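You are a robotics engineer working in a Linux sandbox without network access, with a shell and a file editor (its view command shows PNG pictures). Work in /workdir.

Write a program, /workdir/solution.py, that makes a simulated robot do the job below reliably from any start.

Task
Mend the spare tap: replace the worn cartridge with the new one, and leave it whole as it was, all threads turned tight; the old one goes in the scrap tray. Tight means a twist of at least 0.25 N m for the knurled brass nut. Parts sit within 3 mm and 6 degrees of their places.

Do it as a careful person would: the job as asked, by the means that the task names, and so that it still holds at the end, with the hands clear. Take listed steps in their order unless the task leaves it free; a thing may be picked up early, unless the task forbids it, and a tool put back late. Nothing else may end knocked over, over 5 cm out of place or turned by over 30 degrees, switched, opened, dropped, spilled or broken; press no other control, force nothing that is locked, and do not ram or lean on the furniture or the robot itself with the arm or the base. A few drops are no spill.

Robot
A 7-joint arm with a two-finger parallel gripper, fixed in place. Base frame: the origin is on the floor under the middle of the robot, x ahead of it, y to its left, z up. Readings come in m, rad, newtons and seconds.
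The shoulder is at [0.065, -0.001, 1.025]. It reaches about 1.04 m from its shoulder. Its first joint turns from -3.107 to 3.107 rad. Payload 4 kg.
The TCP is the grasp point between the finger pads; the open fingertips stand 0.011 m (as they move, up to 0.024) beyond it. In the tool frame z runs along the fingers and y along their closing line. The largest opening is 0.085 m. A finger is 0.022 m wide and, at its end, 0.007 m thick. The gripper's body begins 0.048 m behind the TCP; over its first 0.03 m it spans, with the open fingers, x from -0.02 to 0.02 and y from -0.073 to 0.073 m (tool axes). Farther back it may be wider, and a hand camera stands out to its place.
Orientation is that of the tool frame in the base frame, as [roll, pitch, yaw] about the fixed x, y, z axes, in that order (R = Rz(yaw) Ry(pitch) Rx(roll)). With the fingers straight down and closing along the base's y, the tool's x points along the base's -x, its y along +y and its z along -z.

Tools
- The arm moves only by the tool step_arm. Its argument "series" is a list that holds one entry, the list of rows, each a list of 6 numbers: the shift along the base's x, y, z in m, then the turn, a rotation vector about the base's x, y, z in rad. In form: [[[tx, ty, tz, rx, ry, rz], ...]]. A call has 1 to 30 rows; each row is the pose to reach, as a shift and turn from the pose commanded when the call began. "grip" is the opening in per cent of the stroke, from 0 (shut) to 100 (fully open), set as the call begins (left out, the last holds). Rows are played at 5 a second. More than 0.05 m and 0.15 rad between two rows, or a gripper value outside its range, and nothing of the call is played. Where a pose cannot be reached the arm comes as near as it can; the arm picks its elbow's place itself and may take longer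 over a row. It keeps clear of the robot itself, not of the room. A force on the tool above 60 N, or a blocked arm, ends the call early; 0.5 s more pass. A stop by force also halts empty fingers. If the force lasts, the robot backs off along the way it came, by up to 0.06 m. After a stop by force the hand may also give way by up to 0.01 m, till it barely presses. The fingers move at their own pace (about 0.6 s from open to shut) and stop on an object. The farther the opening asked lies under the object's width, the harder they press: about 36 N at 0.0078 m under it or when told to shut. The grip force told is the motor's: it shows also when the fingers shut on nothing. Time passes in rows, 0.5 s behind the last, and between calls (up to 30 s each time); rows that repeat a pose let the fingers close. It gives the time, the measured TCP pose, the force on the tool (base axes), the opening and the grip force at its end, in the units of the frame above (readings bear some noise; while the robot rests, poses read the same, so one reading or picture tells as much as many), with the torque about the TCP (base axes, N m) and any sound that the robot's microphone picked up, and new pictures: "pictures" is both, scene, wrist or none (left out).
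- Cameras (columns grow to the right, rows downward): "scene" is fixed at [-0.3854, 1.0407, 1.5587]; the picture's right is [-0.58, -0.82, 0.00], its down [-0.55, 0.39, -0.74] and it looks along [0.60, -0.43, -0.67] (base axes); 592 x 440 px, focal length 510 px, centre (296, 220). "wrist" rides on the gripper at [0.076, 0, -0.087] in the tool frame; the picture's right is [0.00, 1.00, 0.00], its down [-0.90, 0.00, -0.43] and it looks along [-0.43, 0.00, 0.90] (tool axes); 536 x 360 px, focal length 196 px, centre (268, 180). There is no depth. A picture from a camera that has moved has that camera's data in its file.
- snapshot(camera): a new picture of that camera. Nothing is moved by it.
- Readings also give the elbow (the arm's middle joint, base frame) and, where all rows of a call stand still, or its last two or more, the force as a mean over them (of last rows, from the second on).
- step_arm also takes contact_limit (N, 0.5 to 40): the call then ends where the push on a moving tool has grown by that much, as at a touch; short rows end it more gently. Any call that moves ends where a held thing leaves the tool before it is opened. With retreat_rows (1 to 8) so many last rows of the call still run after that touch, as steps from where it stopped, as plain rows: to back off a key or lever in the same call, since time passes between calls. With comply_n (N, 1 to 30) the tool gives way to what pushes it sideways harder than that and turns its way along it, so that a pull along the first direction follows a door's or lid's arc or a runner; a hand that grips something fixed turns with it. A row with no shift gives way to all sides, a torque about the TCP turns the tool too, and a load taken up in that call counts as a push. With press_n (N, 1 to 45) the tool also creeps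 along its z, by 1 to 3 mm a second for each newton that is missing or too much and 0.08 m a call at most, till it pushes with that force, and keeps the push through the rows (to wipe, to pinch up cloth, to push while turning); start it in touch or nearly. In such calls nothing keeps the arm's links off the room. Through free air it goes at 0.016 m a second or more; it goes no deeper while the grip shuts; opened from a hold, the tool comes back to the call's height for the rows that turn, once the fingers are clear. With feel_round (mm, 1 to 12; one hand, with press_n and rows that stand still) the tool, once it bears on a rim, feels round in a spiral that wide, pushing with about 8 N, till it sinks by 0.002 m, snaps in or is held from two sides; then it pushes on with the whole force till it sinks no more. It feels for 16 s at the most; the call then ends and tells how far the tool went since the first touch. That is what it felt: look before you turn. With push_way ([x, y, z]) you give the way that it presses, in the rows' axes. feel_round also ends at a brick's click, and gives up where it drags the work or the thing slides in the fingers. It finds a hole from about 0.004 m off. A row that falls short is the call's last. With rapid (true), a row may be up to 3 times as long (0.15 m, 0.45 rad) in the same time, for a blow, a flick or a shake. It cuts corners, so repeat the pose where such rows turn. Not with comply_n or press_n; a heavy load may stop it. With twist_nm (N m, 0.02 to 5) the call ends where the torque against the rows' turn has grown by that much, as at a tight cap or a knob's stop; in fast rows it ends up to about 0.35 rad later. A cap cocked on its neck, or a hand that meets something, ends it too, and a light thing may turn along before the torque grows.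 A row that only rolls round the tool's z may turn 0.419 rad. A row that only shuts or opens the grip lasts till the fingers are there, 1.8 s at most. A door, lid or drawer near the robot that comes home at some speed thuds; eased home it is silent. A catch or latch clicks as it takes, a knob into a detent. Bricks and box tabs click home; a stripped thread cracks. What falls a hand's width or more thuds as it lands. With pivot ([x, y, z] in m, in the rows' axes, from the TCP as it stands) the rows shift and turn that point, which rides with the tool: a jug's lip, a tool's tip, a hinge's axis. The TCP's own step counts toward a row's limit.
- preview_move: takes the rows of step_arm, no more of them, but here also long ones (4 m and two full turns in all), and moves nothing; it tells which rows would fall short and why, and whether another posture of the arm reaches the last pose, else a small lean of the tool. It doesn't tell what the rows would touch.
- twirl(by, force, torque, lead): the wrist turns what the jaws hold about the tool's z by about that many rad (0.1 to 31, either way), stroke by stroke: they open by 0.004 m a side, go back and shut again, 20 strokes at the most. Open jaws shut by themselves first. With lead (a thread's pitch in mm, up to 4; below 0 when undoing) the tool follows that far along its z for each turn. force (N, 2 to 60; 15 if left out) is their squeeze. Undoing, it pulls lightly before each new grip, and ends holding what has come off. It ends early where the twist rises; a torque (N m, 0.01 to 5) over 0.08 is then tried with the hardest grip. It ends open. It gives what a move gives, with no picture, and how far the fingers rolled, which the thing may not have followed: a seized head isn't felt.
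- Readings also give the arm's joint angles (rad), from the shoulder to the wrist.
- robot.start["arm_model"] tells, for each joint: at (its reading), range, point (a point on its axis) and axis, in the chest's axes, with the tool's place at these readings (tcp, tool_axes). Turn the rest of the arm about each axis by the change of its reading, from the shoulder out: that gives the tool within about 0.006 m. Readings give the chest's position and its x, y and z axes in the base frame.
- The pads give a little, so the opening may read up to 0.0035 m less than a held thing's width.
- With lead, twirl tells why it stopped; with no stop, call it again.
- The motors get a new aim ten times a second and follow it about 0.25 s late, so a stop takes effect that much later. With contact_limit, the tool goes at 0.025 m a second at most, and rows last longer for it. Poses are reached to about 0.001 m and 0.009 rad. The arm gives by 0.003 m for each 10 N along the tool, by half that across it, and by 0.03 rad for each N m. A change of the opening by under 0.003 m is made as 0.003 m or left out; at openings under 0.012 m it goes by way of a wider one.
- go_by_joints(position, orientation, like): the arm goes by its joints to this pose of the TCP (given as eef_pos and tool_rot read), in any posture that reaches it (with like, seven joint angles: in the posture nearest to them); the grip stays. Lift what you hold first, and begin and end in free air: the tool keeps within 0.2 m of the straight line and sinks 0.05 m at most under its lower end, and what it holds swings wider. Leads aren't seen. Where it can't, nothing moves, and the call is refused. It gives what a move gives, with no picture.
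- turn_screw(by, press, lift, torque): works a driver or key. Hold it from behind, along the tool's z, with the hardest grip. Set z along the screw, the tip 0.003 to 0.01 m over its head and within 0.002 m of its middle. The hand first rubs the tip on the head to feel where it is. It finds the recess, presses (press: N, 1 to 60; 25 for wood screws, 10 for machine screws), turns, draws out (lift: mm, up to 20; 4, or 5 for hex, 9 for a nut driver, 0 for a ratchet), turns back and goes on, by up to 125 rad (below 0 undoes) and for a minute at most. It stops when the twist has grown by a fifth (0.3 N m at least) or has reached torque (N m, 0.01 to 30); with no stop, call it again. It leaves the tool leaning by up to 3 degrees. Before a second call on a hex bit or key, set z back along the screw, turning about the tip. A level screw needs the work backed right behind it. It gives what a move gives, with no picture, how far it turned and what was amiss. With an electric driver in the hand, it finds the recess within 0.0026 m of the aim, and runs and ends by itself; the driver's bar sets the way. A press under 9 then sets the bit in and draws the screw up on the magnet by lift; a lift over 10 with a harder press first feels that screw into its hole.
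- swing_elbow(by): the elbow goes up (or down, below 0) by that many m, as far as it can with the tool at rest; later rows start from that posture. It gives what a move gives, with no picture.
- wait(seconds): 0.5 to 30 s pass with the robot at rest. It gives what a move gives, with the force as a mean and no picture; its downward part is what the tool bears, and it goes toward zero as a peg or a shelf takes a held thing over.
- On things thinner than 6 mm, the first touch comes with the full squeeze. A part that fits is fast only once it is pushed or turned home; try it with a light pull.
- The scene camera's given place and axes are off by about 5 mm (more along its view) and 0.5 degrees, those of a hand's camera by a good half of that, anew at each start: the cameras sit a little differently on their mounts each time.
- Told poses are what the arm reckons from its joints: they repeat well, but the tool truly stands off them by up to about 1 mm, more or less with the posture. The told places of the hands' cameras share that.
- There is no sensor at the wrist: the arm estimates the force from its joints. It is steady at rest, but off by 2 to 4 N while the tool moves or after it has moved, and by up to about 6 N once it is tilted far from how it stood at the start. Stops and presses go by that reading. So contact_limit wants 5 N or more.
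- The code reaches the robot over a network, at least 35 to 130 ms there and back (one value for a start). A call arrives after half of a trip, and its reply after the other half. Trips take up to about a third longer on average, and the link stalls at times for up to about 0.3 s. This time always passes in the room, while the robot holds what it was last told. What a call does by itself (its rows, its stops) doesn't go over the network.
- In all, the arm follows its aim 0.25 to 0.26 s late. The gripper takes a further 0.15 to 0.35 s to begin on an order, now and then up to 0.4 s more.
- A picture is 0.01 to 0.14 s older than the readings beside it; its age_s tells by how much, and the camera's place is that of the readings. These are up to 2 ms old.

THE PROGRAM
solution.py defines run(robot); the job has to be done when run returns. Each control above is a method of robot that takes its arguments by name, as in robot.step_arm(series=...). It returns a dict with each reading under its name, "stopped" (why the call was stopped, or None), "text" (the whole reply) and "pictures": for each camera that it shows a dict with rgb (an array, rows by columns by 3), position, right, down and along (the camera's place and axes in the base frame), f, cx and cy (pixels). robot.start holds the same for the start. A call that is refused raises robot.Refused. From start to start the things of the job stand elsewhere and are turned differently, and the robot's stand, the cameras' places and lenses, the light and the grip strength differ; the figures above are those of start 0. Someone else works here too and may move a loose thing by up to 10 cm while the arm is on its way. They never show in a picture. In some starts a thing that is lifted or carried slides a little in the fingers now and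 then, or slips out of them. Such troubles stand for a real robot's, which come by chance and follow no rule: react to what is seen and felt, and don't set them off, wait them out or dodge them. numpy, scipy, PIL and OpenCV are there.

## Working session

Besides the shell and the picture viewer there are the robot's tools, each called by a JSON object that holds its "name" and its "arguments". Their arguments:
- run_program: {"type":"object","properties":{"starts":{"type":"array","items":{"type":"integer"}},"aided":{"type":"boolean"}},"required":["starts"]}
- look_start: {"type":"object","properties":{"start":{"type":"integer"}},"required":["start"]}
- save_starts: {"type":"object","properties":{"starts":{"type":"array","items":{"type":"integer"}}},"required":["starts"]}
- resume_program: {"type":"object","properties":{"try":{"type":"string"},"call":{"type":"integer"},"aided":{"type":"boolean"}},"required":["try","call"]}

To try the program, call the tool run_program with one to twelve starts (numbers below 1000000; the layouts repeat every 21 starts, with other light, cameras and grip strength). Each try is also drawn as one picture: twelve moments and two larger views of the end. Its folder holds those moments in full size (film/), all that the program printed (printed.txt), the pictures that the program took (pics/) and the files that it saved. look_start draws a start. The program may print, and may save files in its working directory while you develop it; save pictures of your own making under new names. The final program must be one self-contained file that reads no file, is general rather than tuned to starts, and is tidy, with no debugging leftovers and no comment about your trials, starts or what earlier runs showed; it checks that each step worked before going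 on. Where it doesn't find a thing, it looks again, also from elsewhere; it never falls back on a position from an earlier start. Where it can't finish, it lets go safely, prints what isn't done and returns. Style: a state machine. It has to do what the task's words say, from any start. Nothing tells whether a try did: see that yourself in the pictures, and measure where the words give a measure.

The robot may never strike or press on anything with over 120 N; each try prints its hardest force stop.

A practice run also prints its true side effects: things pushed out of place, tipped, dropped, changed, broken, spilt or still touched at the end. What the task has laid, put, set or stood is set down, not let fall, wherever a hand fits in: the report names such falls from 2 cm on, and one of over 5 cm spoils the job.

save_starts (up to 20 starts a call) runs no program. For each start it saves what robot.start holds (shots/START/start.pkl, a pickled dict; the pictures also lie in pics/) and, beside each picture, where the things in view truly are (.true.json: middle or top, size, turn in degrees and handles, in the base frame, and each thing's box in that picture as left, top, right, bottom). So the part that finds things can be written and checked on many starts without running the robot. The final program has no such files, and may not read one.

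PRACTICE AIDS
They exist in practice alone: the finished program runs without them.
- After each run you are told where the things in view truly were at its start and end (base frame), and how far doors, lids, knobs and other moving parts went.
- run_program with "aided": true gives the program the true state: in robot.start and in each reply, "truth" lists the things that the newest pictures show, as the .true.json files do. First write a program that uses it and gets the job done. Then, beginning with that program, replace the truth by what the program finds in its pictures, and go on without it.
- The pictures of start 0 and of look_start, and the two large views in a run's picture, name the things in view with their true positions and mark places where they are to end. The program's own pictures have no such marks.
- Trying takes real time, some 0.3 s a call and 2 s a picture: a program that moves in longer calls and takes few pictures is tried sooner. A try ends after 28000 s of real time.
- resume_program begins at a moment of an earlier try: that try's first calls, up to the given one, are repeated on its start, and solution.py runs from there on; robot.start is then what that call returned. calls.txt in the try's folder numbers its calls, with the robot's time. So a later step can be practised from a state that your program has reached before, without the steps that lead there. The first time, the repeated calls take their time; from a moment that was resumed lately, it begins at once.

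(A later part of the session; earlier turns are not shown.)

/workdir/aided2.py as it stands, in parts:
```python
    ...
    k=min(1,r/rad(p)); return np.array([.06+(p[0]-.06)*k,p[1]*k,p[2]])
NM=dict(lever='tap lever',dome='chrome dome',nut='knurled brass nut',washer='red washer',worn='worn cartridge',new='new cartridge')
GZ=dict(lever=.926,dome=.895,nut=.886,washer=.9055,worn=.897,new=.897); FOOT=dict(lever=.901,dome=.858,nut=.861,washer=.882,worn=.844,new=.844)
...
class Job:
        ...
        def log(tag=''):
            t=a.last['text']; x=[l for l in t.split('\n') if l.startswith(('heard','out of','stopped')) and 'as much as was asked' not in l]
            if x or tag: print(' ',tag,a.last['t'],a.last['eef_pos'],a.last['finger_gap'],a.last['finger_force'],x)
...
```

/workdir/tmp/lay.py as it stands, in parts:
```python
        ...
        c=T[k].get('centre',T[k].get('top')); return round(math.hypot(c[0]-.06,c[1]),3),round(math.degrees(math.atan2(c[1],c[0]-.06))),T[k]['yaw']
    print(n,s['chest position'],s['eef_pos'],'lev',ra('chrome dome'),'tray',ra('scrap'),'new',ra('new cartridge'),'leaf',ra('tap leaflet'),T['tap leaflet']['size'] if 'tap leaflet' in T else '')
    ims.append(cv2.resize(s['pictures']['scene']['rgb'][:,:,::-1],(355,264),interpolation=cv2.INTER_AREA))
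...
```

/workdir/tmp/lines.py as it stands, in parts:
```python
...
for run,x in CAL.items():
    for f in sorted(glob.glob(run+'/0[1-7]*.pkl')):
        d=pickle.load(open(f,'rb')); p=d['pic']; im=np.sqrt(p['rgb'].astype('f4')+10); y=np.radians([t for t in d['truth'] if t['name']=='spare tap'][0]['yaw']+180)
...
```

View /workdir/tmp/a.png

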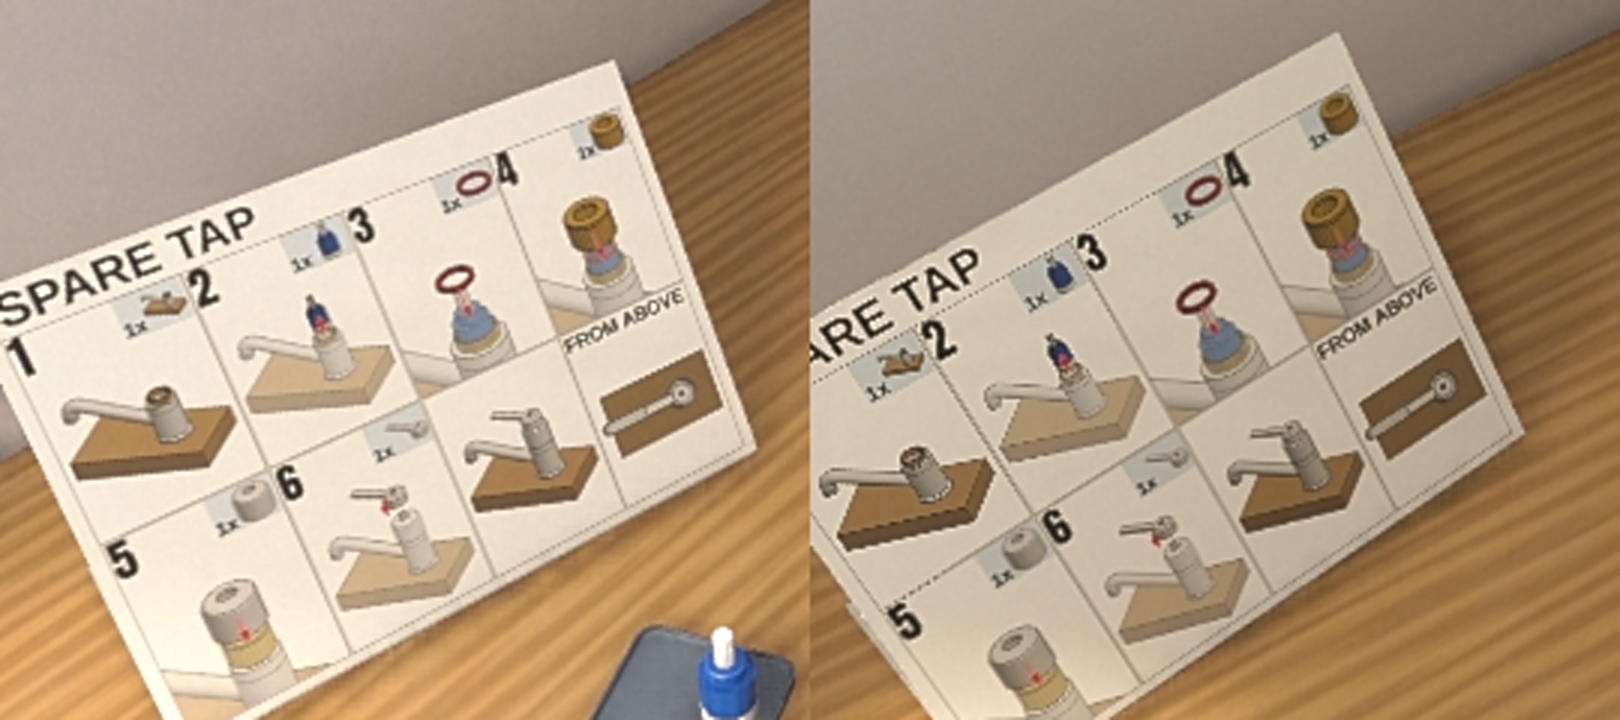

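```bash
cd /workdir
cat > vis.py <<'E'
import math
from dataclasses import dataclass
import cv2
import numpy as np
from scipy.optimize import least_squares
from scipy.spatial.transform import Rotation

TABLE = 0.74
UP = np.array([0.0, 0.0, 1.0])

@dataclass(frozen=True)
class Shape:
    drums: tuple = ()      # (radius, bottom, top)
    rings: tuple = ()      # (radius, height)
    lines: tuple = ()      # (x0,z0,x1,z1,half width)
    colours: tuple = ()    # (name, radius, height)

    def raised(self, dz):
        return Shape(tuple((r, a + dz, b + dz) for r, a, b in self.drums),
                     tuple((r, z + dz) for r, z in self.rings),
                     tuple((a, b + dz, c, d + dz, w) for a, b, c, d, w in self.lines),
                     tuple((n, r, z + dz) for n, r, z in self.colours))

    def __add__(self, other):
        return Shape(self.drums + other.drums, self.rings + other.rings, self.lines + other.lines, self.colours + other.colours)

CART = Shape(drums=((.0174, 0, .038), (.012, .038, .046), (.006, .046, .071)),
             rings=((.0174, 0), (.0174, .038), (.012, .046), (.006, .071)))
SHAPES = dict(
    lever=Shape(drums=((.022, 0, .020), (.01775, .020, .025)), rings=((.022, 0), (.022, .020), (.01775, .025), (.00625, .0255)),
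                colours=(('dot', .0035, .0255), ('grey', .012, .025))),
    dome=Shape(drums=((.028, 0, .0365), (.0245, .0365, .0415)), rings=((.028, 0), (.028, .0365), (.0105, .043)),
               colours=(('grey', .015, .043), ('grey', .02, .043))),
    nut=Shape(drums=((.0243, 0, .029),), rings=((.0243, 0), (.0243, .029), (.01225, .0298)),
              colours=(('brass', .015, .0298), ('brass', .021, .0298))),
    washer=Shape(drums=((.018, 0, .004),), rings=((.018, 0), (.018, .004), (.013, .004)), colours=(('red', .0155, .004),)),
    worn=CART,
    new=CART + Shape(colours=(('blue', .0147, .038), ('blue', .009, .046))),
)
BODY = Shape(drums=((.026, .036, .120), (.021, .120, .132)), rings=((.026, .120), (.021, .132), (.01775, .132)))
SEAT = dict(lever=.161, dome=.118, nut=.1207, washer=.142, worn=.104, new=.104)
HANDLE = Shape(lines=((.028, .0235, .080, .032, .006),))
SPOUT = Shape(lines=((.04, .083, .14, .118, .011), (-.07, .036, .15, .036, .064)))

def ramp(x, low, high):
    return np.clip((x - low) / (high - low), 0, 1)

def sample(image, uv):
    flat = np.ascontiguousarray(uv.reshape(-1, 2), 'f4')
    flat = np.pad(flat, ((0, -len(flat) % 1024), (0, 0))).reshape(-1, 1024, 2)
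    out = cv2.remap(image, flat, None, cv2.INTER_LINEAR)
    return out.reshape(-1, *image.shape[2:])[:uv.size // 2].reshape(uv.shape[:-1] + image.shape[2:])

class Camera:
    def __init__(self, picture, mount=np.zeros(6)):
        axes = np.c_[picture['right'], picture['down'], picture['along']]
        self.eye = np.array(picture['position']) + axes @ mount[:3]
        self.axes = axes @ Rotation.from_rotvec(mount[3:]).as_matrix()
        self.f, self.centre = picture['f'], np.array([picture['cx'], picture['cy']]) - .5

    def project(self, points):
        local = (points - self.eye) @ self.axes
        return self.centre + self.f * local[..., :2] / np.maximum(local[..., 2:], 1e-3)

    def on_plane(self, uv, z):
        ray = self.axes @ np.r_[(uv - self.centre) / self.f, 1]
        return self.eye + ray * (z - self.eye[2]) / ray[2]

class View(Camera):
    def __init__(self, picture, mount=np.zeros(6)):
        super().__init__(picture, mount)
        self.picture = picture
        rgb = cv2.GaussianBlur(picture['rgb'].astype('f4'), (0, 0), .7)
        level = np.log(rgb + 20)
        gx, gy = (cv2.Scharr(level, -1, *d) / 32 for d in ((1, 0), (0, 1)))
        self.tensor = np.dstack([(gx * gx).sum(2), (gx * gy).sum(2), (gy * gy).sum(2)])
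        r, g, b = np.log(rgb + 4).transpose(2, 0, 1)
        red, blue = ramp(r - g, .5, .8), ramp(b - r, .3, .7)
        self.colour = dict(red=red * ramp(g - b, .5, .3), blue=blue, brass=ramp(g - b, .75, 1.1),
                           dot=np.maximum(ramp(r - g, .25, .5) * ramp(g - b, .35, .2), ramp(b - r, .15, .45)),
                           grey=ramp(np.abs(r - b), .55, .3))
        self.rgb = rgb

    def edge(self, uv, normal):
        xx, xy, yy = np.moveaxis(sample(self.tensor, uv), -1, 0)
        nx, ny = normal[..., 0], normal[..., 1]
        across = np.maximum(nx * nx * xx + 2 * nx * ny * xy + ny * ny * yy, 0)
        return np.sqrt(across), np.sqrt(np.maximum(xx + yy - across, 0))

def hidden(points, eye, drums):
    out = np.zeros(len(points), bool)
    ray = eye - points
    flat = np.maximum((ray[:, :2] ** 2).sum(1), 1e-12)
    nearest = -(points[:, :2] * ray[:, :2]).sum(1) / flat
    for r, low, high in drums:
        enter, leave = (np.maximum((z - points[:, 2]) / ray[:, 2], 0) for z in (low, high - .0012))
        t = np.clip(nearest, enter, leave)
        out |= (leave > 0) & (np.linalg.norm(points[:, :2] + ray[:, :2] * t[:, None], axis=1) < r - .0003)
    return out

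def circle(r, z, spacing):
    a = np.linspace(0, 2 * math.pi, max(8, int(2 * math.pi * r / spacing)), endpoint=False)
    return np.c_[r * np.cos(a), r * np.sin(a), np.full(len(a), z)], np.c_[-np.sin(a), np.cos(a), 0 * a]

def segment(a, b, spacing):
    a, b = np.array(a), np.array(b)
    n = max(2, int(np.linalg.norm(b - a) / spacing))
    return a + np.outer((np.arange(n) + .5) / n, b - a), np.tile((b - a) / np.linalg.norm(b - a), (n, 1))

def outline(shape, eye, spacing=.002):
    pieces = [circle(r, z, spacing) for r, z in shape.rings]
    away, bearing = math.hypot(eye[0], eye[1]), math.atan2(eye[1], eye[0])
    for r, low, high in shape.drums:
        if away > 1.3 * r:
            for side in (-1, 1):
                a = bearing + side * math.acos(r / away)
                foot = np.array([r * math.cos(a), r * math.sin(a), 0])
                pieces.append(segment(foot + low * UP, foot + high * UP, spacing * (eye[2] - high) / away))
    for x0, z0, x1, z1, half in shape.lines:
        pieces += [segment((x0, y, z0), (x1, y, z1), spacing) for y in (-half, half)]
    points, tangents = (np.vstack(x) for x in zip(*pieces))
    seen = ~hidden(points, eye, shape.drums)
    return points[seen], tangents[seen]

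def normals(view, points, tangents):
    uv = view.project(points)
    d = view.project(points + 1e-4 * tangents) - uv
    return uv, d[..., ::-1] * [-1, 1] / np.maximum(np.linalg.norm(d, axis=-1, keepdims=True), 1e-9)

G0 = .06
def snap_to_edges(view, points, tangents, slack):
    uv, normal = normals(view, points, tangents)
    offsets = np.arange(-4, 4.1, .5)
    across, along = view.edge(uv[:, None] + offsets[:, None] * normal[:, None], normal[:, None])
    before, mid, after = across[:, :-2], across[:, 1:-1], across[:, 2:]
    peak = (mid > before) & (mid >= after)
    where = offsets[1:-1] + peak * .25 * (after - before) / np.maximum(2 * mid - before - after, 1e-9)
    clean = np.maximum(mid - along[:, 1:-1], 0)
    worth = peak * clean / (clean + G0) * np.exp(-.5 * (where / slack) ** 2)
    best = worth.argmax(1)[:, None]
    where, worth = (np.take_along_axis(x, best, 1)[:, 0] for x in (where, worth))
    return uv + where[:, None] * normal, normal, worth

def refine(view, points, tangents, place, spread):
    """place(q) -> (origin, rotation); q starts at zero with the prior spread."""
    q, spread = np.zeros(len(spread)), np.array(spread)
    def posed(q):
        origin, turn = place(q)
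        return origin + points @ turn.T, tangents @ turn.T
    for slack in (2, 1.5, 1.2, 1, .8, .8, .7, .7, .7):
        target, normal, worth = snap_to_edges(view, *posed(q), slack)
        def miss(q):
            return ((view.project(posed(q)[0]) - target) * normal).sum(1)
        now = miss(q)
        slope = np.stack([(miss(q + .01 * d) - now) / .01 for d in np.diag(spread)], 1)
        w = worth / 2
        q = q - spread * np.linalg.solve(slope.T @ (slope * w[:, None]) + np.eye(len(q)), slope.T @ (now * w) + q / spread)
    return q, worth.mean()
E
cat > tmp/data.py <<'E'
import sys; sys.path.insert(0,'/workdir')
import pickle,glob,os,numpy as np,cv2,math
from scipy.optimize import least_squares
from scipy.spatial.transform import Rotation as Rot
import vis
from vis import *
NM=dict(lever='tap lever',dome='chrome dome',nut='knurled brass nut',washer='red washer',worn='worn cartridge',new='new cartridge')
def load(f):
    d=pickle.load(open(f,'rb')); d['T']={t['name']:t for t in d['truth']}; d['f']=f; return d
def calib(run):
    obs=[]
    for f in sorted(glob.glob(run+'/0[1-7]*.pkl')):
        d=load(f); p=d['pic']; X=np.array(d['T']['chrome dome']['centre']); X[2]=.9265; u=Camera(p).project(X); im=p['rgb'].astype('f4')
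        yy,xx=np.mgrid[:360,:536]; r=.0085*p['f']/((X-p['position'])@p['along'])+3
        near=np.hypot(xx-u[0],yy-u[1])<r
        R,G,B=im.transpose(2,0,1); red=(R-G)*near; blue=(B-R)*near
        w=np.clip(red/np.percentile(red[near],93),0,1)+np.clip(blue/np.percentile(blue[near],93),0,1); w=np.clip((w-.2)/.5,0,1)
        obs.append((p,np.array([(w*xx).sum(),(w*yy).sum()])/w.sum()))
    def res(x): return np.r_[np.concatenate([(Camera(p,x[2:]).project(np.r_[x[:2],.9265])-c)/.3 for p,c in obs]),x[2:5]/.002,x[5:8]/.005]
    s=least_squares(res,np.r_[X[:2],np.zeros(6)],x_scale=.001); return s.x[:2],s.x[2:]
RUNS=['runs/014_start1','runs/014_start12','runs/016_start12','runs/016_start17']
def files(run):
    fs=sorted(glob.glob(run+'/*.pkl'))
    return fs[:13] if run.endswith('start1') else fs
def tag(f): return os.path.basename(f)[3:-4]
def stack(names):
    s=BODY
    for n in names: s=s+SHAPES[n].raised(SEAT[n])
    return s
OFF=['worn','washer','nut','dome','lever']; ON=['new']+OFF[1:]
def state(t):
    a,_,k=t.partition('_')
    if a in('mid','over') or a.startswith('cal'): return OFF
    if a=='on': return OFF[:OFF.index(k)+1]
    if a=='aside': return ON[:ON.index(k)]
    if a=='done': return ON[:ON.index(k)+1]
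def crop(view,pts,worth=None,half=55,sc=4,text=''):
    uv=view.project(pts); c=uv.mean(0).astype(int)
    im=cv2.copyMakeBorder(view.picture['rgb'][:,:,::-1],200,200,200,200,0); c=np.clip(c,-100,[636,460])
    im=im[c[1]-half+200:c[1]+half+200,c[0]-half+200:c[0]+half+200]
    im=cv2.resize(im,None,fx=sc,fy=sc,interpolation=cv2.INTER_CUBIC)
    for i,p in enumerate(uv):
        x,y=((p-c+half+.5)*sc-.5).round().astype(int); cv2.circle(im,(int(x),int(y)),1,(0,255,0) if worth is None or worth[i]>.3 else (255,0,255),-1)
    cv2.putText(im,text,(3,13),0,.45,(0,255,255),1); return im
def sheet(ims,cols,out='tmp/a.png'):
    ims=list(ims)
    while len(ims)%cols: ims.append(ims[0]*0)
    cv2.imwrite(out,np.vstack([np.hstack(ims[i:i+cols]) for i in range(0,len(ims),cols)]))
E
cat > tmp/tv1.py <<'E'
from data import *
ims=[]
for run in RUNS:
    ax,m=calib(run); print(run,ax.round(4),(m*1000).round(1))
    for f in files(run):
        st=state(tag(f))
        if st is None or tag(f)=='over': continue
        d=load(f); v=View(d['pic'],m); o=np.r_[ax+[.001,-.001],TABLE]
        P,Tn=outline(stack(st),v.eye-o)
        q,sc=refine(v,P,Tn,lambda q:(o+np.r_[q,0],np.eye(3)),(.005,.005))
        e=(o[:2]+q-ax)*1000; R=Rot.from_euler('xyz',d['rot']).as_matrix()
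        print('  ',tag(f),(R[:2,:2].T@e).round(1),round(sc,2))
        if run.endswith('016_start12'):
            W=P+o+np.r_[q,0]; ims.append(crop(v,W,snap_to_edges(v,W,Tn,.7)[2],half=50,sc=3.4,text=tag(f)))
sheet(ims,5)
E
python tmp/tv1.py
```

```text
runs/014_start1 [0.3383 0.5284] [ 0.5  0.   0.1  0.2  1.  -0.1]
   mid [-0.7 -0.3] 0.43
   cal0 [-0.1  0. ] 0.45
   cal1 [-0.6 -0. ] 0.46
   cal2 [-0.6 -0.1] 0.45
   cal3 [-0.2 -0.1] 0.41
   on_lever [-0.4 -0.2] 0.37
   on_dome [-0.  -0.2] 0.37
   on_nut [-0.3  0. ] 0.58
runs/014_start12 [0.4803 0.5163] [ 1.3  2.5  1.9  0.3  2.5 -0.1]
   mid [ 0.3 -0. ] 0.35
   cal0 [-0.2 -0.3] 0.33
   cal1 [-0.4 -0.1] 0.36
   cal2 [-0.5 -0.1] 0.35
   cal3 [-0.6 -0.1] 0.32
   on_lever [-0.6  0.1] 0.37
   on_dome [-0.   0.2] 0.4
   on_nut [ 0.3 -0.2] 0.51
   on_washer [0.4 0.2] 0.48
   on_worn [-0.1  0.3] 0.5
runs/016_start12 [0.4803 0.5163] [ 1.4  2.3  1.4 -1.4  2.1  0.6]
   mid [ 0.1 -0.1] 0.35
   cal0 [-0.2 -0.4] 0.33
   cal1 [-0.3 -0.1] 0.36
   cal2 [-0.5  0.2] 0.33
   cal3 [-0.6 -0.4] 0.31
   on_lever [-0.2 -0. ] 0.37
   on_dome [-0.3  0.2] 0.4
   on_nut [ 0.2 -0. ] 0.5
   on_washer [-0.  -0.1] 0.48
   on_worn [ 0.  -0.3] 0.49
   aside_new [ 0.7 -0.2] 0.67
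   done_new [ 0.5 -0.3] 0.45
   aside_washer [ 0.5 -0.3] 0.53
   done_washer [ 0.1 -0.3] 0.44
   aside_nut [-0.2 -0.5] 0.55
   done_nut [-0.1 -0.1] 0.45
   aside_dome [0.2 0. ] 0.48
   done_dome [-0.5 -0. ] 0.39
   aside_lever [ 0.2 -0.1] 0.24
   done_lever [-0.7 -0. ] 0.36
runs/016_start17 [0.3587 0.5175] [-0.3 -4.1 -0.7  6.4 -2.5 -2.6]
   mid [-0.8 -0.5] 0.35
   cal0 [-0.9  0.2] 0.43
   cal1 [-0.7 -0.1] 0.43
   cal2 [-0.6 -0.1] 0.37
   cal3 [-0.3  0.3] 0.39
   on_lever [-0.6 -0.2] 0.41
   on_dome [-0.5 -0.2] 0.41
   on_nut [-0.1  0. ] 0.57
   on_washer [-0.4 -0.3] 0.51
   on_worn [-0.4 -0.2] 0.52
   aside_new [-1.  -0.2] 0.55
   done_new [-0.4 -0.1] 0.48
```

View /workdir/tmp/a.png

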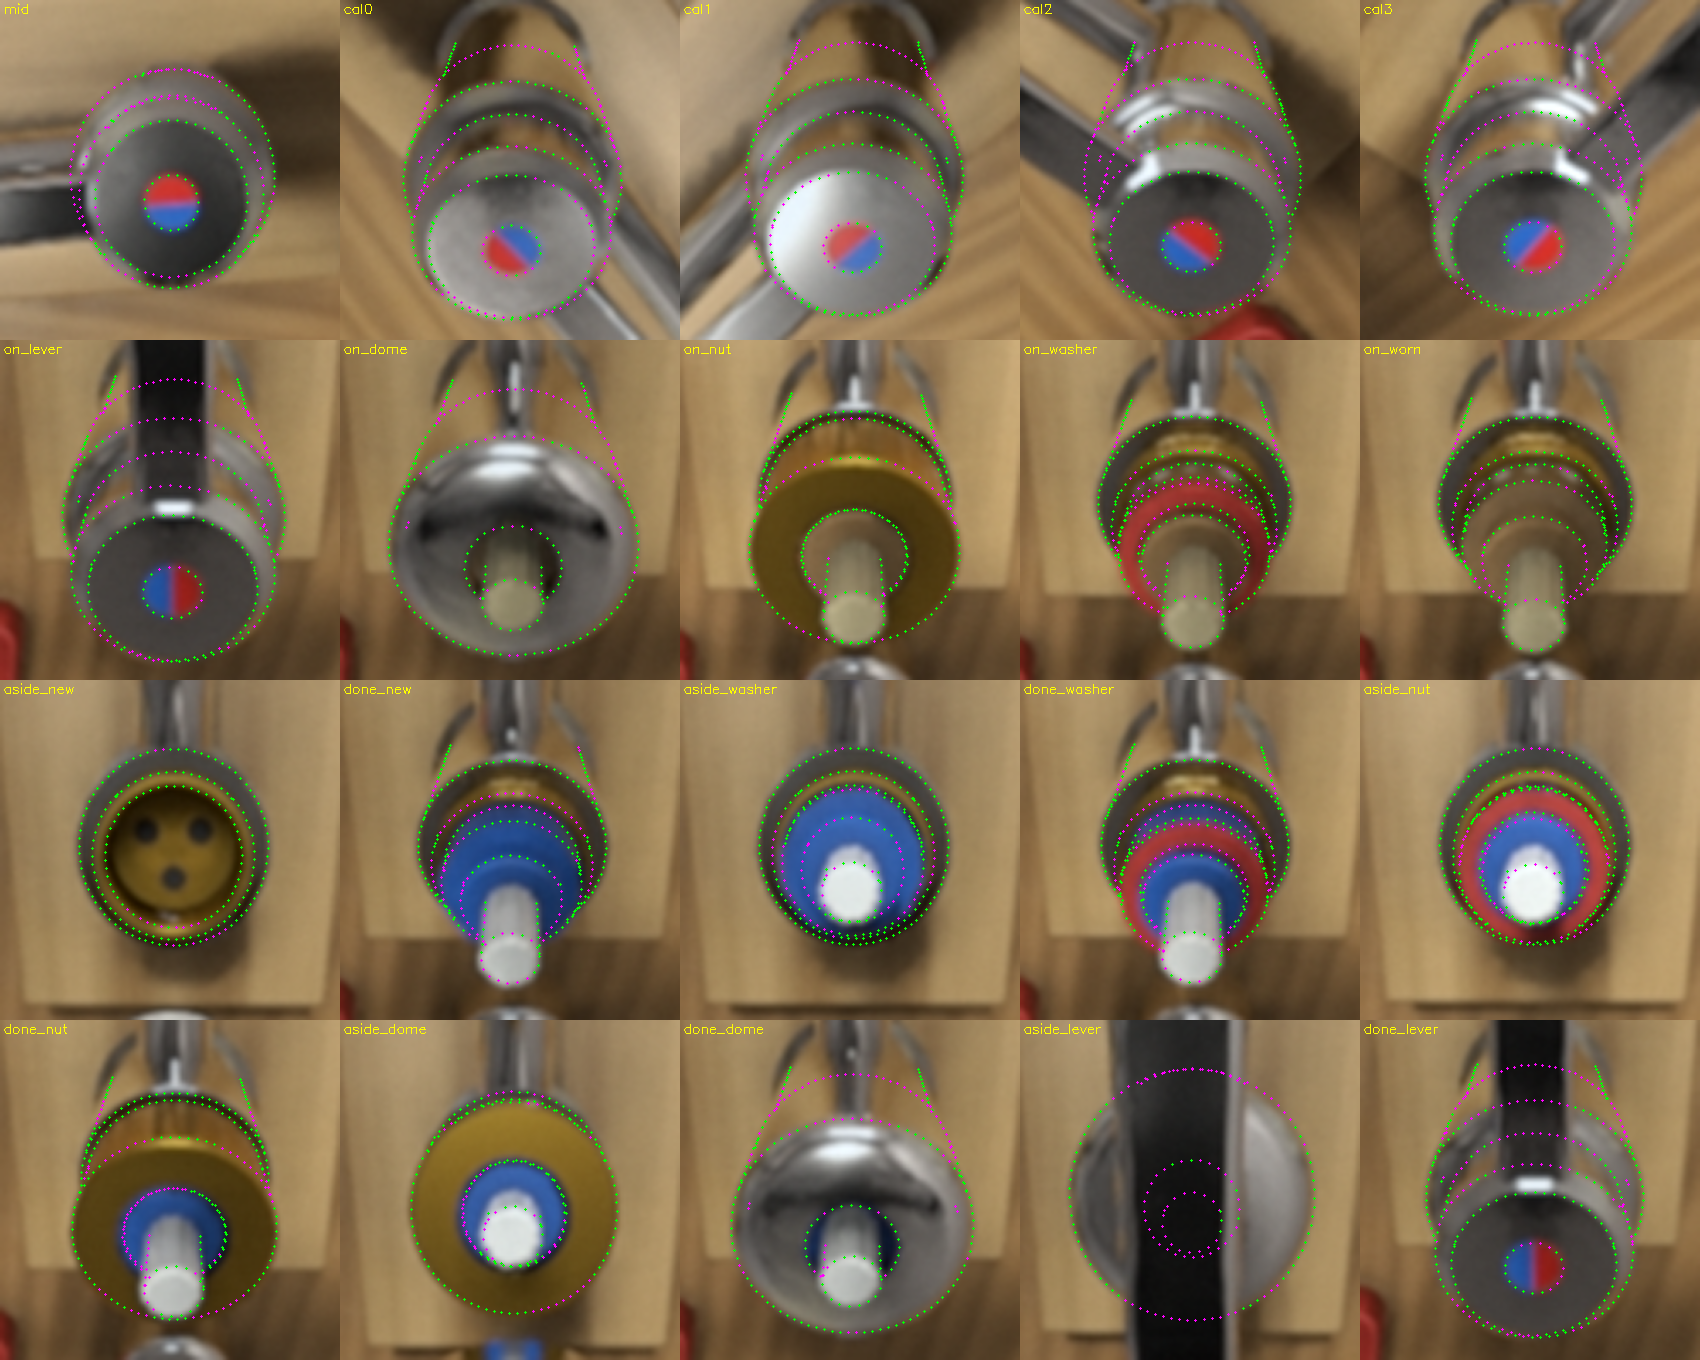

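```bash
cd /workdir; cat > tmp/simcal.py <<'E'
from data import *
def frame(h,l=0.):
    x=np.array([math.cos(h)*math.cos(l),math.sin(h)*math.cos(l),math.sin(l)]); z=np.array([math.cos(h)*math.sin(l),math.sin(h)*math.sin(l),-math.cos(l)])
    return np.c_[x,np.cross(z,x),z]
def pic(p,R): return dict(position=p+R@[.076,0,-.087],right=R@[0,1,0],down=R@[-.902,0,-.431],along=R@[-.431,0,.902],f=196,cx=268,cy=180)
D=np.array([.6,0,.9265])
def V(dx,z,h,l=0,dy=0): return pic(np.array([.6+dx,dy,z]),frame(h,l))
over=V(-.1,1.1,0,.5)
sets=dict(old=[over,V(0,1,0)]+[V(0,.965,h) for h in(-2.2,-.7,.8,2.3)]+[V(0,.96,1.5)],
 ring=[over,V(-.06,1.02,0)]+[V(-.04,.96,h) for h in(0,-1.57,1.57,2.8)]+[V(0,.955,1.5)],
 ring2=[over,V(-.07,1.04,0),V(-.055,.96,0),V(-.04,.96,-1.57),V(0,.945,-2.6),V(0,.945,0.5),V(-.04,.96,1.57)],
 ring3=[over,V(-.07,1.04,0),V(-.055,.96,0),V(-.04,.96,-1.57),V(0,.95,-1.57),V(0,.95,1.57),V(-.04,.96,1.57)],
 ring4=[over,V(-.07,1.04,0),V(-.055,.96,0),V(-.05,.96,-1.57),V(0,.95,-1.57),V(0,.95,1.57)],
 ring5=[over,V(-.07,1.04,0),V(-.055,.96,0),V(-.05,.96,-1.57),V(0,.95,-1.57),V(0,1.0,-1.57),V(0,1.0,1.57),V(0,.95,1.57)],
)
def J(fn,n=8):
    f0=fn(np.zeros(n)); return np.stack([(fn(np.eye(n)[i]*1e-5)-f0)/1e-5 for i in range(n)],1)
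for k,s in sets.items():
    A=J(lambda x:np.r_[np.concatenate([Camera(p,x[2:]).project(D+np.r_[x[:2],0])/.25 for p in s]),x[2:5]/.002,x[5:]/.005]); C=np.linalg.inv(A.T@A)
    def err(p,X): 
        uv=Camera(p).project(X); return J(lambda x:Camera(p,x[2:]).on_plane(uv,X[2])[:2])
    e=dict(aside=err(V(-.045,.965,0),np.array([.6,0,.872])),hover=err(V(0,.945,0),np.array([.6,0,.89])),hand=err(V(0,.9,0),np.array([.6,0,.88])))
    e['aside-hand']=e['aside']-e['hand']; e['hover-hand']=e['hover']-e['hand']
    print(k,{n:(np.sqrt(np.diag(B@C@B.T))*1000).round(2).tolist() for n,B in e.items()},(np.sqrt(np.diag(C))*1000).round(2))
E
python tmp/simcal.py
python - <<'E'
s=open('/workdir/vis.py').read()
s=s.replace("""        level = np.log(rgb + 20)
        gx, gy = (cv2.Scharr(level, -1, *d) / 32 for d in ((1, 0), (0, 1)))""","""        level = 32 * (cv2.GaussianBlur(rgb, (0, 0), 5).mean(2, keepdims=True) + 20)
        gx, gy = (cv2.Scharr(rgb, -1, *d) / level for d in ((1, 0), (0, 1)))""").replace('G0 = .06','G0 = .05')
open('/workdir/vis.py','w').write(s)
E
python tmp/tv1.py | tail -35
```

```text
old {'aside': [0.46, 0.25], 'hover': [0.1, 0.08], 'hand': [0.15, 0.1], 'aside-hand': [0.57, 0.27], 'hover-hand': [0.16, 0.07]} [0.09 0.09 0.48 0.6  1.5  3.23 2.88 4.5 ]
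ring {'aside': [0.23, 0.2], 'hover': [0.1, 0.08], 'hand': [0.12, 0.1], 'aside-hand': [0.28, 0.22], 'hover-hand': [0.1, 0.07]} [0.17 0.16 0.37 0.33 0.6  1.91 2.26 3.25]
ring2 {'aside': [0.16, 0.15], 'hover': [0.09, 0.08], 'hand': [0.1, 0.08], 'aside-hand': [0.19, 0.16], 'hover-hand': [0.07, 0.06]} [0.12 0.11 0.3  0.28 0.42 1.78 2.02 2.34]
ring3 {'aside': [0.15, 0.15], 'hover': [0.09, 0.08], 'hand': [0.11, 0.09], 'aside-hand': [0.19, 0.17], 'hover-hand': [0.07, 0.06]} [0.11 0.12 0.31 0.28 0.4  1.78 2.04 2.5 ]
ring4 {'aside': [0.16, 0.16], 'hover': [0.1, 0.1], 'hand': [0.12, 0.1], 'aside-hand': [0.19, 0.17], 'hover-hand': [0.07, 0.06]} [0.12 0.13 0.31 0.28 0.4  1.8  2.05 2.49]
ring5 {'aside': [0.13, 0.13], 'hover': [0.09, 0.08], 'hand': [0.11, 0.09], 'aside-hand': [0.18, 0.16], 'hover-hand': [0.07, 0.06]} [0.09 0.1  0.3  0.28 0.37 1.73 1.91 2.29]
   on_worn [0.  0.4] 0.51
runs/016_start12 [0.4803 0.5163] [ 1.4  2.3  1.4 -1.4  2.1  0.6]
   mid [ 0.1 -0.1] 0.4
   cal0 [-0.2 -0.4] 0.37
   cal1 [-0.3 -0.1] 0.38
   cal2 [-0.4  0.1] 0.36
   cal3 [-0.4 -0.3] 0.35
   on_lever [-0. -0.] 0.41
   on_dome [-0.1  0.2] 0.43
   on_nut [ 0.1 -0. ] 0.54
   on_washer [-0.1 -0.1] 0.52
   on_worn [ 0.  -0.2] 0.49
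   aside_new [ 0.8 -0.2] 0.66
   done_new [ 0.5 -0.4] 0.49
   aside_washer [ 0.4 -0.3] 0.58
   done_washer [ 0.  -0.4] 0.46
   aside_nut [-0.2 -0.5] 0.55
   done_nut [ 0.  -0.4] 0.51
   aside_dome [ 0.4 -0.3] 0.5
   done_dome [-0.5 -0.1] 0.43
   aside_lever [ 0.3 -0.1] 0.25
   done_lever [-0.5 -0. ] 0.4
runs/016_start17 [0.3587 0.5175] [-0.3 -4.1 -0.7  6.4 -2.5 -2.6]
   mid [-0.8 -0.5] 0.36
   cal0 [-0.9  0.2] 0.46
   cal1 [-0.7 -0. ] 0.44
   cal2 [-0.6 -0. ] 0.39
   cal3 [-0.4  0.3] 0.41
   on_lever [-0.6 -0.2] 0.42
   on_dome [-0.7 -0.1] 0.42
   on_nut [-0.1  0. ] 0.58
   on_washer [-0.3 -0.3] 0.54
   on_worn [-0.5 -0.3] 0.52
   aside_new [-1.  -0.3] 0.54
   done_new [-0.4 -0.1] 0.51
```

```bash
cd /workdir; cat >> vis.py <<'E'

FLIP = np.diag([1.0, -1.0, -1.0])
def spin(angle):
    return Rotation.from_rotvec([0, 0, angle]).as_matrix()

def in_hand(view, shape, tcp, tool, drop, width, turn=None):
    """Pose of a held part: foot in the tool frame, pitch, twist."""
    upright = tool @ FLIP
    def place(q):
        x, y, z, pitch, twist = q
        lean = Rotation.from_rotvec([0, pitch, 0]).as_matrix()
        return tcp + upright @ ([x, y, z - .012] + lean @ [0, 0, .012 - drop]), upright @ lean @ spin(twist)
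    best = None
    spread = (.002, .0007, .002, .04, .08 if shape.lines else 1e-6)
    for x, z in ((0, 0), (0, -.003), (.002, 0), (-.002, 0), (0, -.006)):
        start = np.array([x, 0, z, 0, 0])
        origin, turn = place(start)
        points, tangents = outline(shape, (view.eye - origin) @ turn, .0015)
        free = (np.abs(points[:, 1]) < width / 2 - .003) | (points[:, 2] < drop - .026) | (points[:, 2] > drop + .01)
        q, score = refine(view, points[free], tangents[free], lambda q: place(start + q), spread)
        if best is None or score > best[0] + .01:
            best = score, start + q, place(start + q), points[free], tangents[free]
    return best
E
cat > tmp/tv2.py <<'E'
from data import *
GZ=dict(lever=.926,dome=.895,nut=.886,washer=.9055,worn=.897,new=.897);W=dict(lever=.044,dome=.056,nut=.049,washer=.036,worn=.035,new=.035)
HT=dict(lever=.033,dome=.043,nut=.0298,washer=.004,worn=.072,new=.072)
ims=[]
for run in RUNS:
    ax,m=calib(run); print(run)
    for f in files(run):
        a,_,k=tag(f).partition('_')
        if a not in('off','park','pick','fit'): continue
        d=load(f)
        if d['gap']<W[k]-.003: continue
        v=View(d['pic'],m); R=Rot.from_euler('xyz',d['rot']).as_matrix(); tcp=np.array(d['pos'])
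        sh=SHAPES[k]+HANDLE if k=='lever' else SHAPES[k]
        sc,q,(o,turn),P,Tn=in_hand(v,sh,tcp,R,GZ[k]-TABLE-SEAT[k],W[k])
        t=d['T'].get(NM[k])
        if t is None: continue
        c=o+turn@[.032 if k=='lever' else 0,0,HT[k]/2]
        print('  ',tag(f),round(sc,2),'q',(q[:3]*1000).round(1),np.degrees(q[3:]).round(1),'err',((c-t['centre'])@R@FLIP*1000).round(1),'tilt',t['tilt'],'yawerr',round((math.degrees(math.atan2(turn[1,0],turn[0,0]))-t['yaw'])%360-180,1) if k=='lever' else '')
        if run.endswith('016_start12') and a in('off','fit'):
            Wp=o+P@turn.T; ims.append(crop(v,Wp,snap_to_edges(v,Wp,Tn@turn.T,.7)[2],half=110 if k=='lever' else 55,sc=2 if k=='lever' else 4,text=tag(f)))
sheet(ims,4)
E
python tmp/tv2.py
```

```text
runs/014_start1
   off_lever 0.52 q [-0.8 -0.2 -0.3] [ 1.2 -0. ] err [-0.3 -0.8  0.1] tilt 0 yawerr 0.3
   park_lever 0.5 q [-1.1 -0.3 -0.5] [ 1.4 -0. ] err [-1.2 -1.6 -1.2] tilt 0 yawerr 0.3
   off_dome 0.57 q [ 0.2 -0.   0. ] [ 0.9 -0. ] err [ 0.4 -1.   0.6] tilt 0 yawerr 
   park_dome 0.51 q [-0.1 -0.  -0.8] [ 0.4 -0. ] err [-1.  -0.8  0.1] tilt 0 yawerr 
runs/014_start12
   off_lever 0.46 q [1.7 0.7 0.9] [-0.2 -0.6] err [1.1 0.5 2.1] tilt 0 yawerr -0.5
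   park_lever 0.45 q [1.7 0.4 1.1] [1.3 0.1] err [1.  1.2 1.3] tilt 0 yawerr 0.3
   off_dome 0.49 q [0.5 0.3 0.1] [0.6 0. ] err [0.9 0.5 0.5] tilt 0 yawerr 
   park_dome 0.4 q [0.5 0.1 0.2] [ 0.9 -0. ] err [0.4 0.3 0.3] tilt 0 yawerr 
   off_nut 0.49 q [-0.7  0.4  1.7] [-2.1  0. ] err [-0.8  0.5 -0.3] tilt 1 yawerr 
   park_nut 0.45 q [-0.3  0.2  1.4] [-2.1  0. ] err [-0.7  0.7 -0.3] tilt 1 yawerr 
   off_washer 0.39 q [ 0.7  0.2 -1.5] [-0.5  0. ] err [-0.4  0.2 -2. ] tilt 0 yawerr 
   park_washer 0.47 q [ 0.5  0.3 -2.2] [ 2.1 -0. ] err [-1.4  0.5 -2.1] tilt 0 yawerr 
   off_worn 0.42 q [ 0.8  0.5 -0.4] [-0.2  0. ] err [0.2 1.  0.1] tilt 0 yawerr 
   park_worn 0.45 q [ 0.9  0.4 -0. ] [ 0.4 -0. ] err [0.5 0.6 0.5] tilt 0 yawerr 
runs/016_start12
   off_lever 0.43 q [0.8 0.7 2. ] [0.7 0. ] err [0.  0.3 0.3] tilt 0 yawerr 0.2
   park_lever 0.43 q [1.  0.4 2.6] [ 1.4 -0.1] err [0.3 0.8 1. ] tilt 0 yawerr 0.1
   off_dome 0.49 q [0.9 0.2 0.4] [0.6 0. ] err [0.5 0.7 1.1] tilt 0 yawerr 
   park_dome 0.4 q [0.8 0.3 0.8] [ 1.2 -0. ] err [-0.1 -0.1  1. ] tilt 0 yawerr 
   off_nut 0.49 q [-1.6  0.6 -0.1] [-1.9 -0. ] err [-0.4 -0.1  0.3] tilt 0 yawerr 
   park_nut 0.43 q [-1.5  0.5 -0.4] [-2.  0.] err [-0.1  0.9  0.3] tilt 0 yawerr 
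   off_washer 0.38 q [-1.   0.1 -0.7] [-0.6  0. ] err [ 0.3  0.2 -0.7] tilt 0 yawerr 
   park_washer 0.44 q [-0.4  0.5 -0.4] [1.3 0. ] err [ 0.1 -0.2 -0.2] tilt 0 yawerr 
   off_worn 0.41 q [-0.   0.5  0.4] [-0.  0.] err [0.7 0.2 0.1] tilt 0 yawerr 
   park_worn 0.48 q [0.5 0.5 0.7] [ 0.6 -0. ] err [0.3 0.6 1.1] tilt 0 yawerr 
   pick_new 0.52 q [1.4 0.2 1.1] [ 0.2 -0. ] err [1.  0.2 1.7] tilt 0 yawerr 
   fit_new 0.49 q [ 0.6  0.5 -2.6] [0. 0.] err [0.6 0.4 0.6] tilt 0 yawerr 
   pick_washer 0.43 q [-0.1  0.3 -0.5] [1.4 0. ] err [-0.5  0.5 -0.1] tilt 0 yawerr 
   fit_washer 0.37 q [-0.7  0.5 -0.7] [-0.1 -0. ] err [-0.3  0.4 -0.2] tilt 0 yawerr 
   pick_nut 0.45 q [0.6 0.5 0.4] [-2.3  0. ] err [ 0.2  0.7 -0.1] tilt 0 yawerr 
   fit_nut 0.52 q [0.  0.5 0.1] [-2.2 -0. ] err [-0.4  0.3  0.7] tilt 0 yawerr 
   pick_dome 0.4 q [0.6 0.3 0.4] [ 1. -0.] err [1.  0.5 1.3] tilt 0 yawerr 
   fit_dome 0.48 q [0.7 0.3 0.6] [0.9 0. ] err [1.2 0.4 1.1] tilt 0 yawerr 
   pick_lever 0.45 q [1.3 0.6 2.8] [ 0.1 -0.6] err [ 2.2 -0.   3. ] tilt 0 yawerr -0.5
   fit_lever 0.48 q [0.7 0.4 0.9] [ 2.1 -0.6] err [0.5 0.6 2.4] tilt 3 yawerr -0.6
runs/016_start17
   off_lever 0.52 q [-0.4  0.5 -2. ] [0.7 0. ] err [-1.2  0.9 -1.8] tilt 0 yawerr 0.0
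   park_lever 0.46 q [-0.4  0.5 -2.4] [3.9 0.5] err [-0.9 -0.1 -1.4] tilt 4 yawerr -2.5
   off_dome 0.56 q [-0.9  0.3 -1.3] [0.8 0. ] err [-0.6  1.3 -1.8] tilt 0 yawerr 
   park_dome 0.49 q [-1.   0.4 -1.3] [1.2 0. ] err [-1.4  0.8 -2.2] tilt 0 yawerr 
   off_nut 0.5 q [-1.9  0.4 -2. ] [0.7 0. ] err [-0.2  0.3 -2.4] tilt 0 yawerr 
   park_nut 0.55 q [-1.9  0.5 -2.1] [ 0.6 -0. ] err [-1.7  0.8 -1.9] tilt 0 yawerr 
   off_washer 0.52 q [-1.1  0.  -1.5] [-1.5  0. ] err [-0.6  0.3 -2. ] tilt 0 yawerr 
   park_washer 0.57 q [-1.8  0.5 -3.2] [-0.2  0. ] err [-2.   0.5 -3.3] tilt 0 yawerr 
   off_worn 0.5 q [-1.2  0.2 -2.8] [ 0.2 -0. ] err [-1.1  1.  -2.4] tilt 0 yawerr 
   park_worn 0.57 q [ 0.5  0.2 -0.4] [0.9 0. ] err [ 0.1  0.5 -0.4] tilt 0 yawerr 
   pick_new 0.57 q [-0.4  0.3 -1.1] [1. 0.] err [-0.3  1.2 -0.8] tilt 0 yawerr 
   fit_new 0.57 q [ 0.1  0.3 -0.5] [0.7 0. ] err [-0.1  0.5  0.2] tilt 1 yawerr 
```

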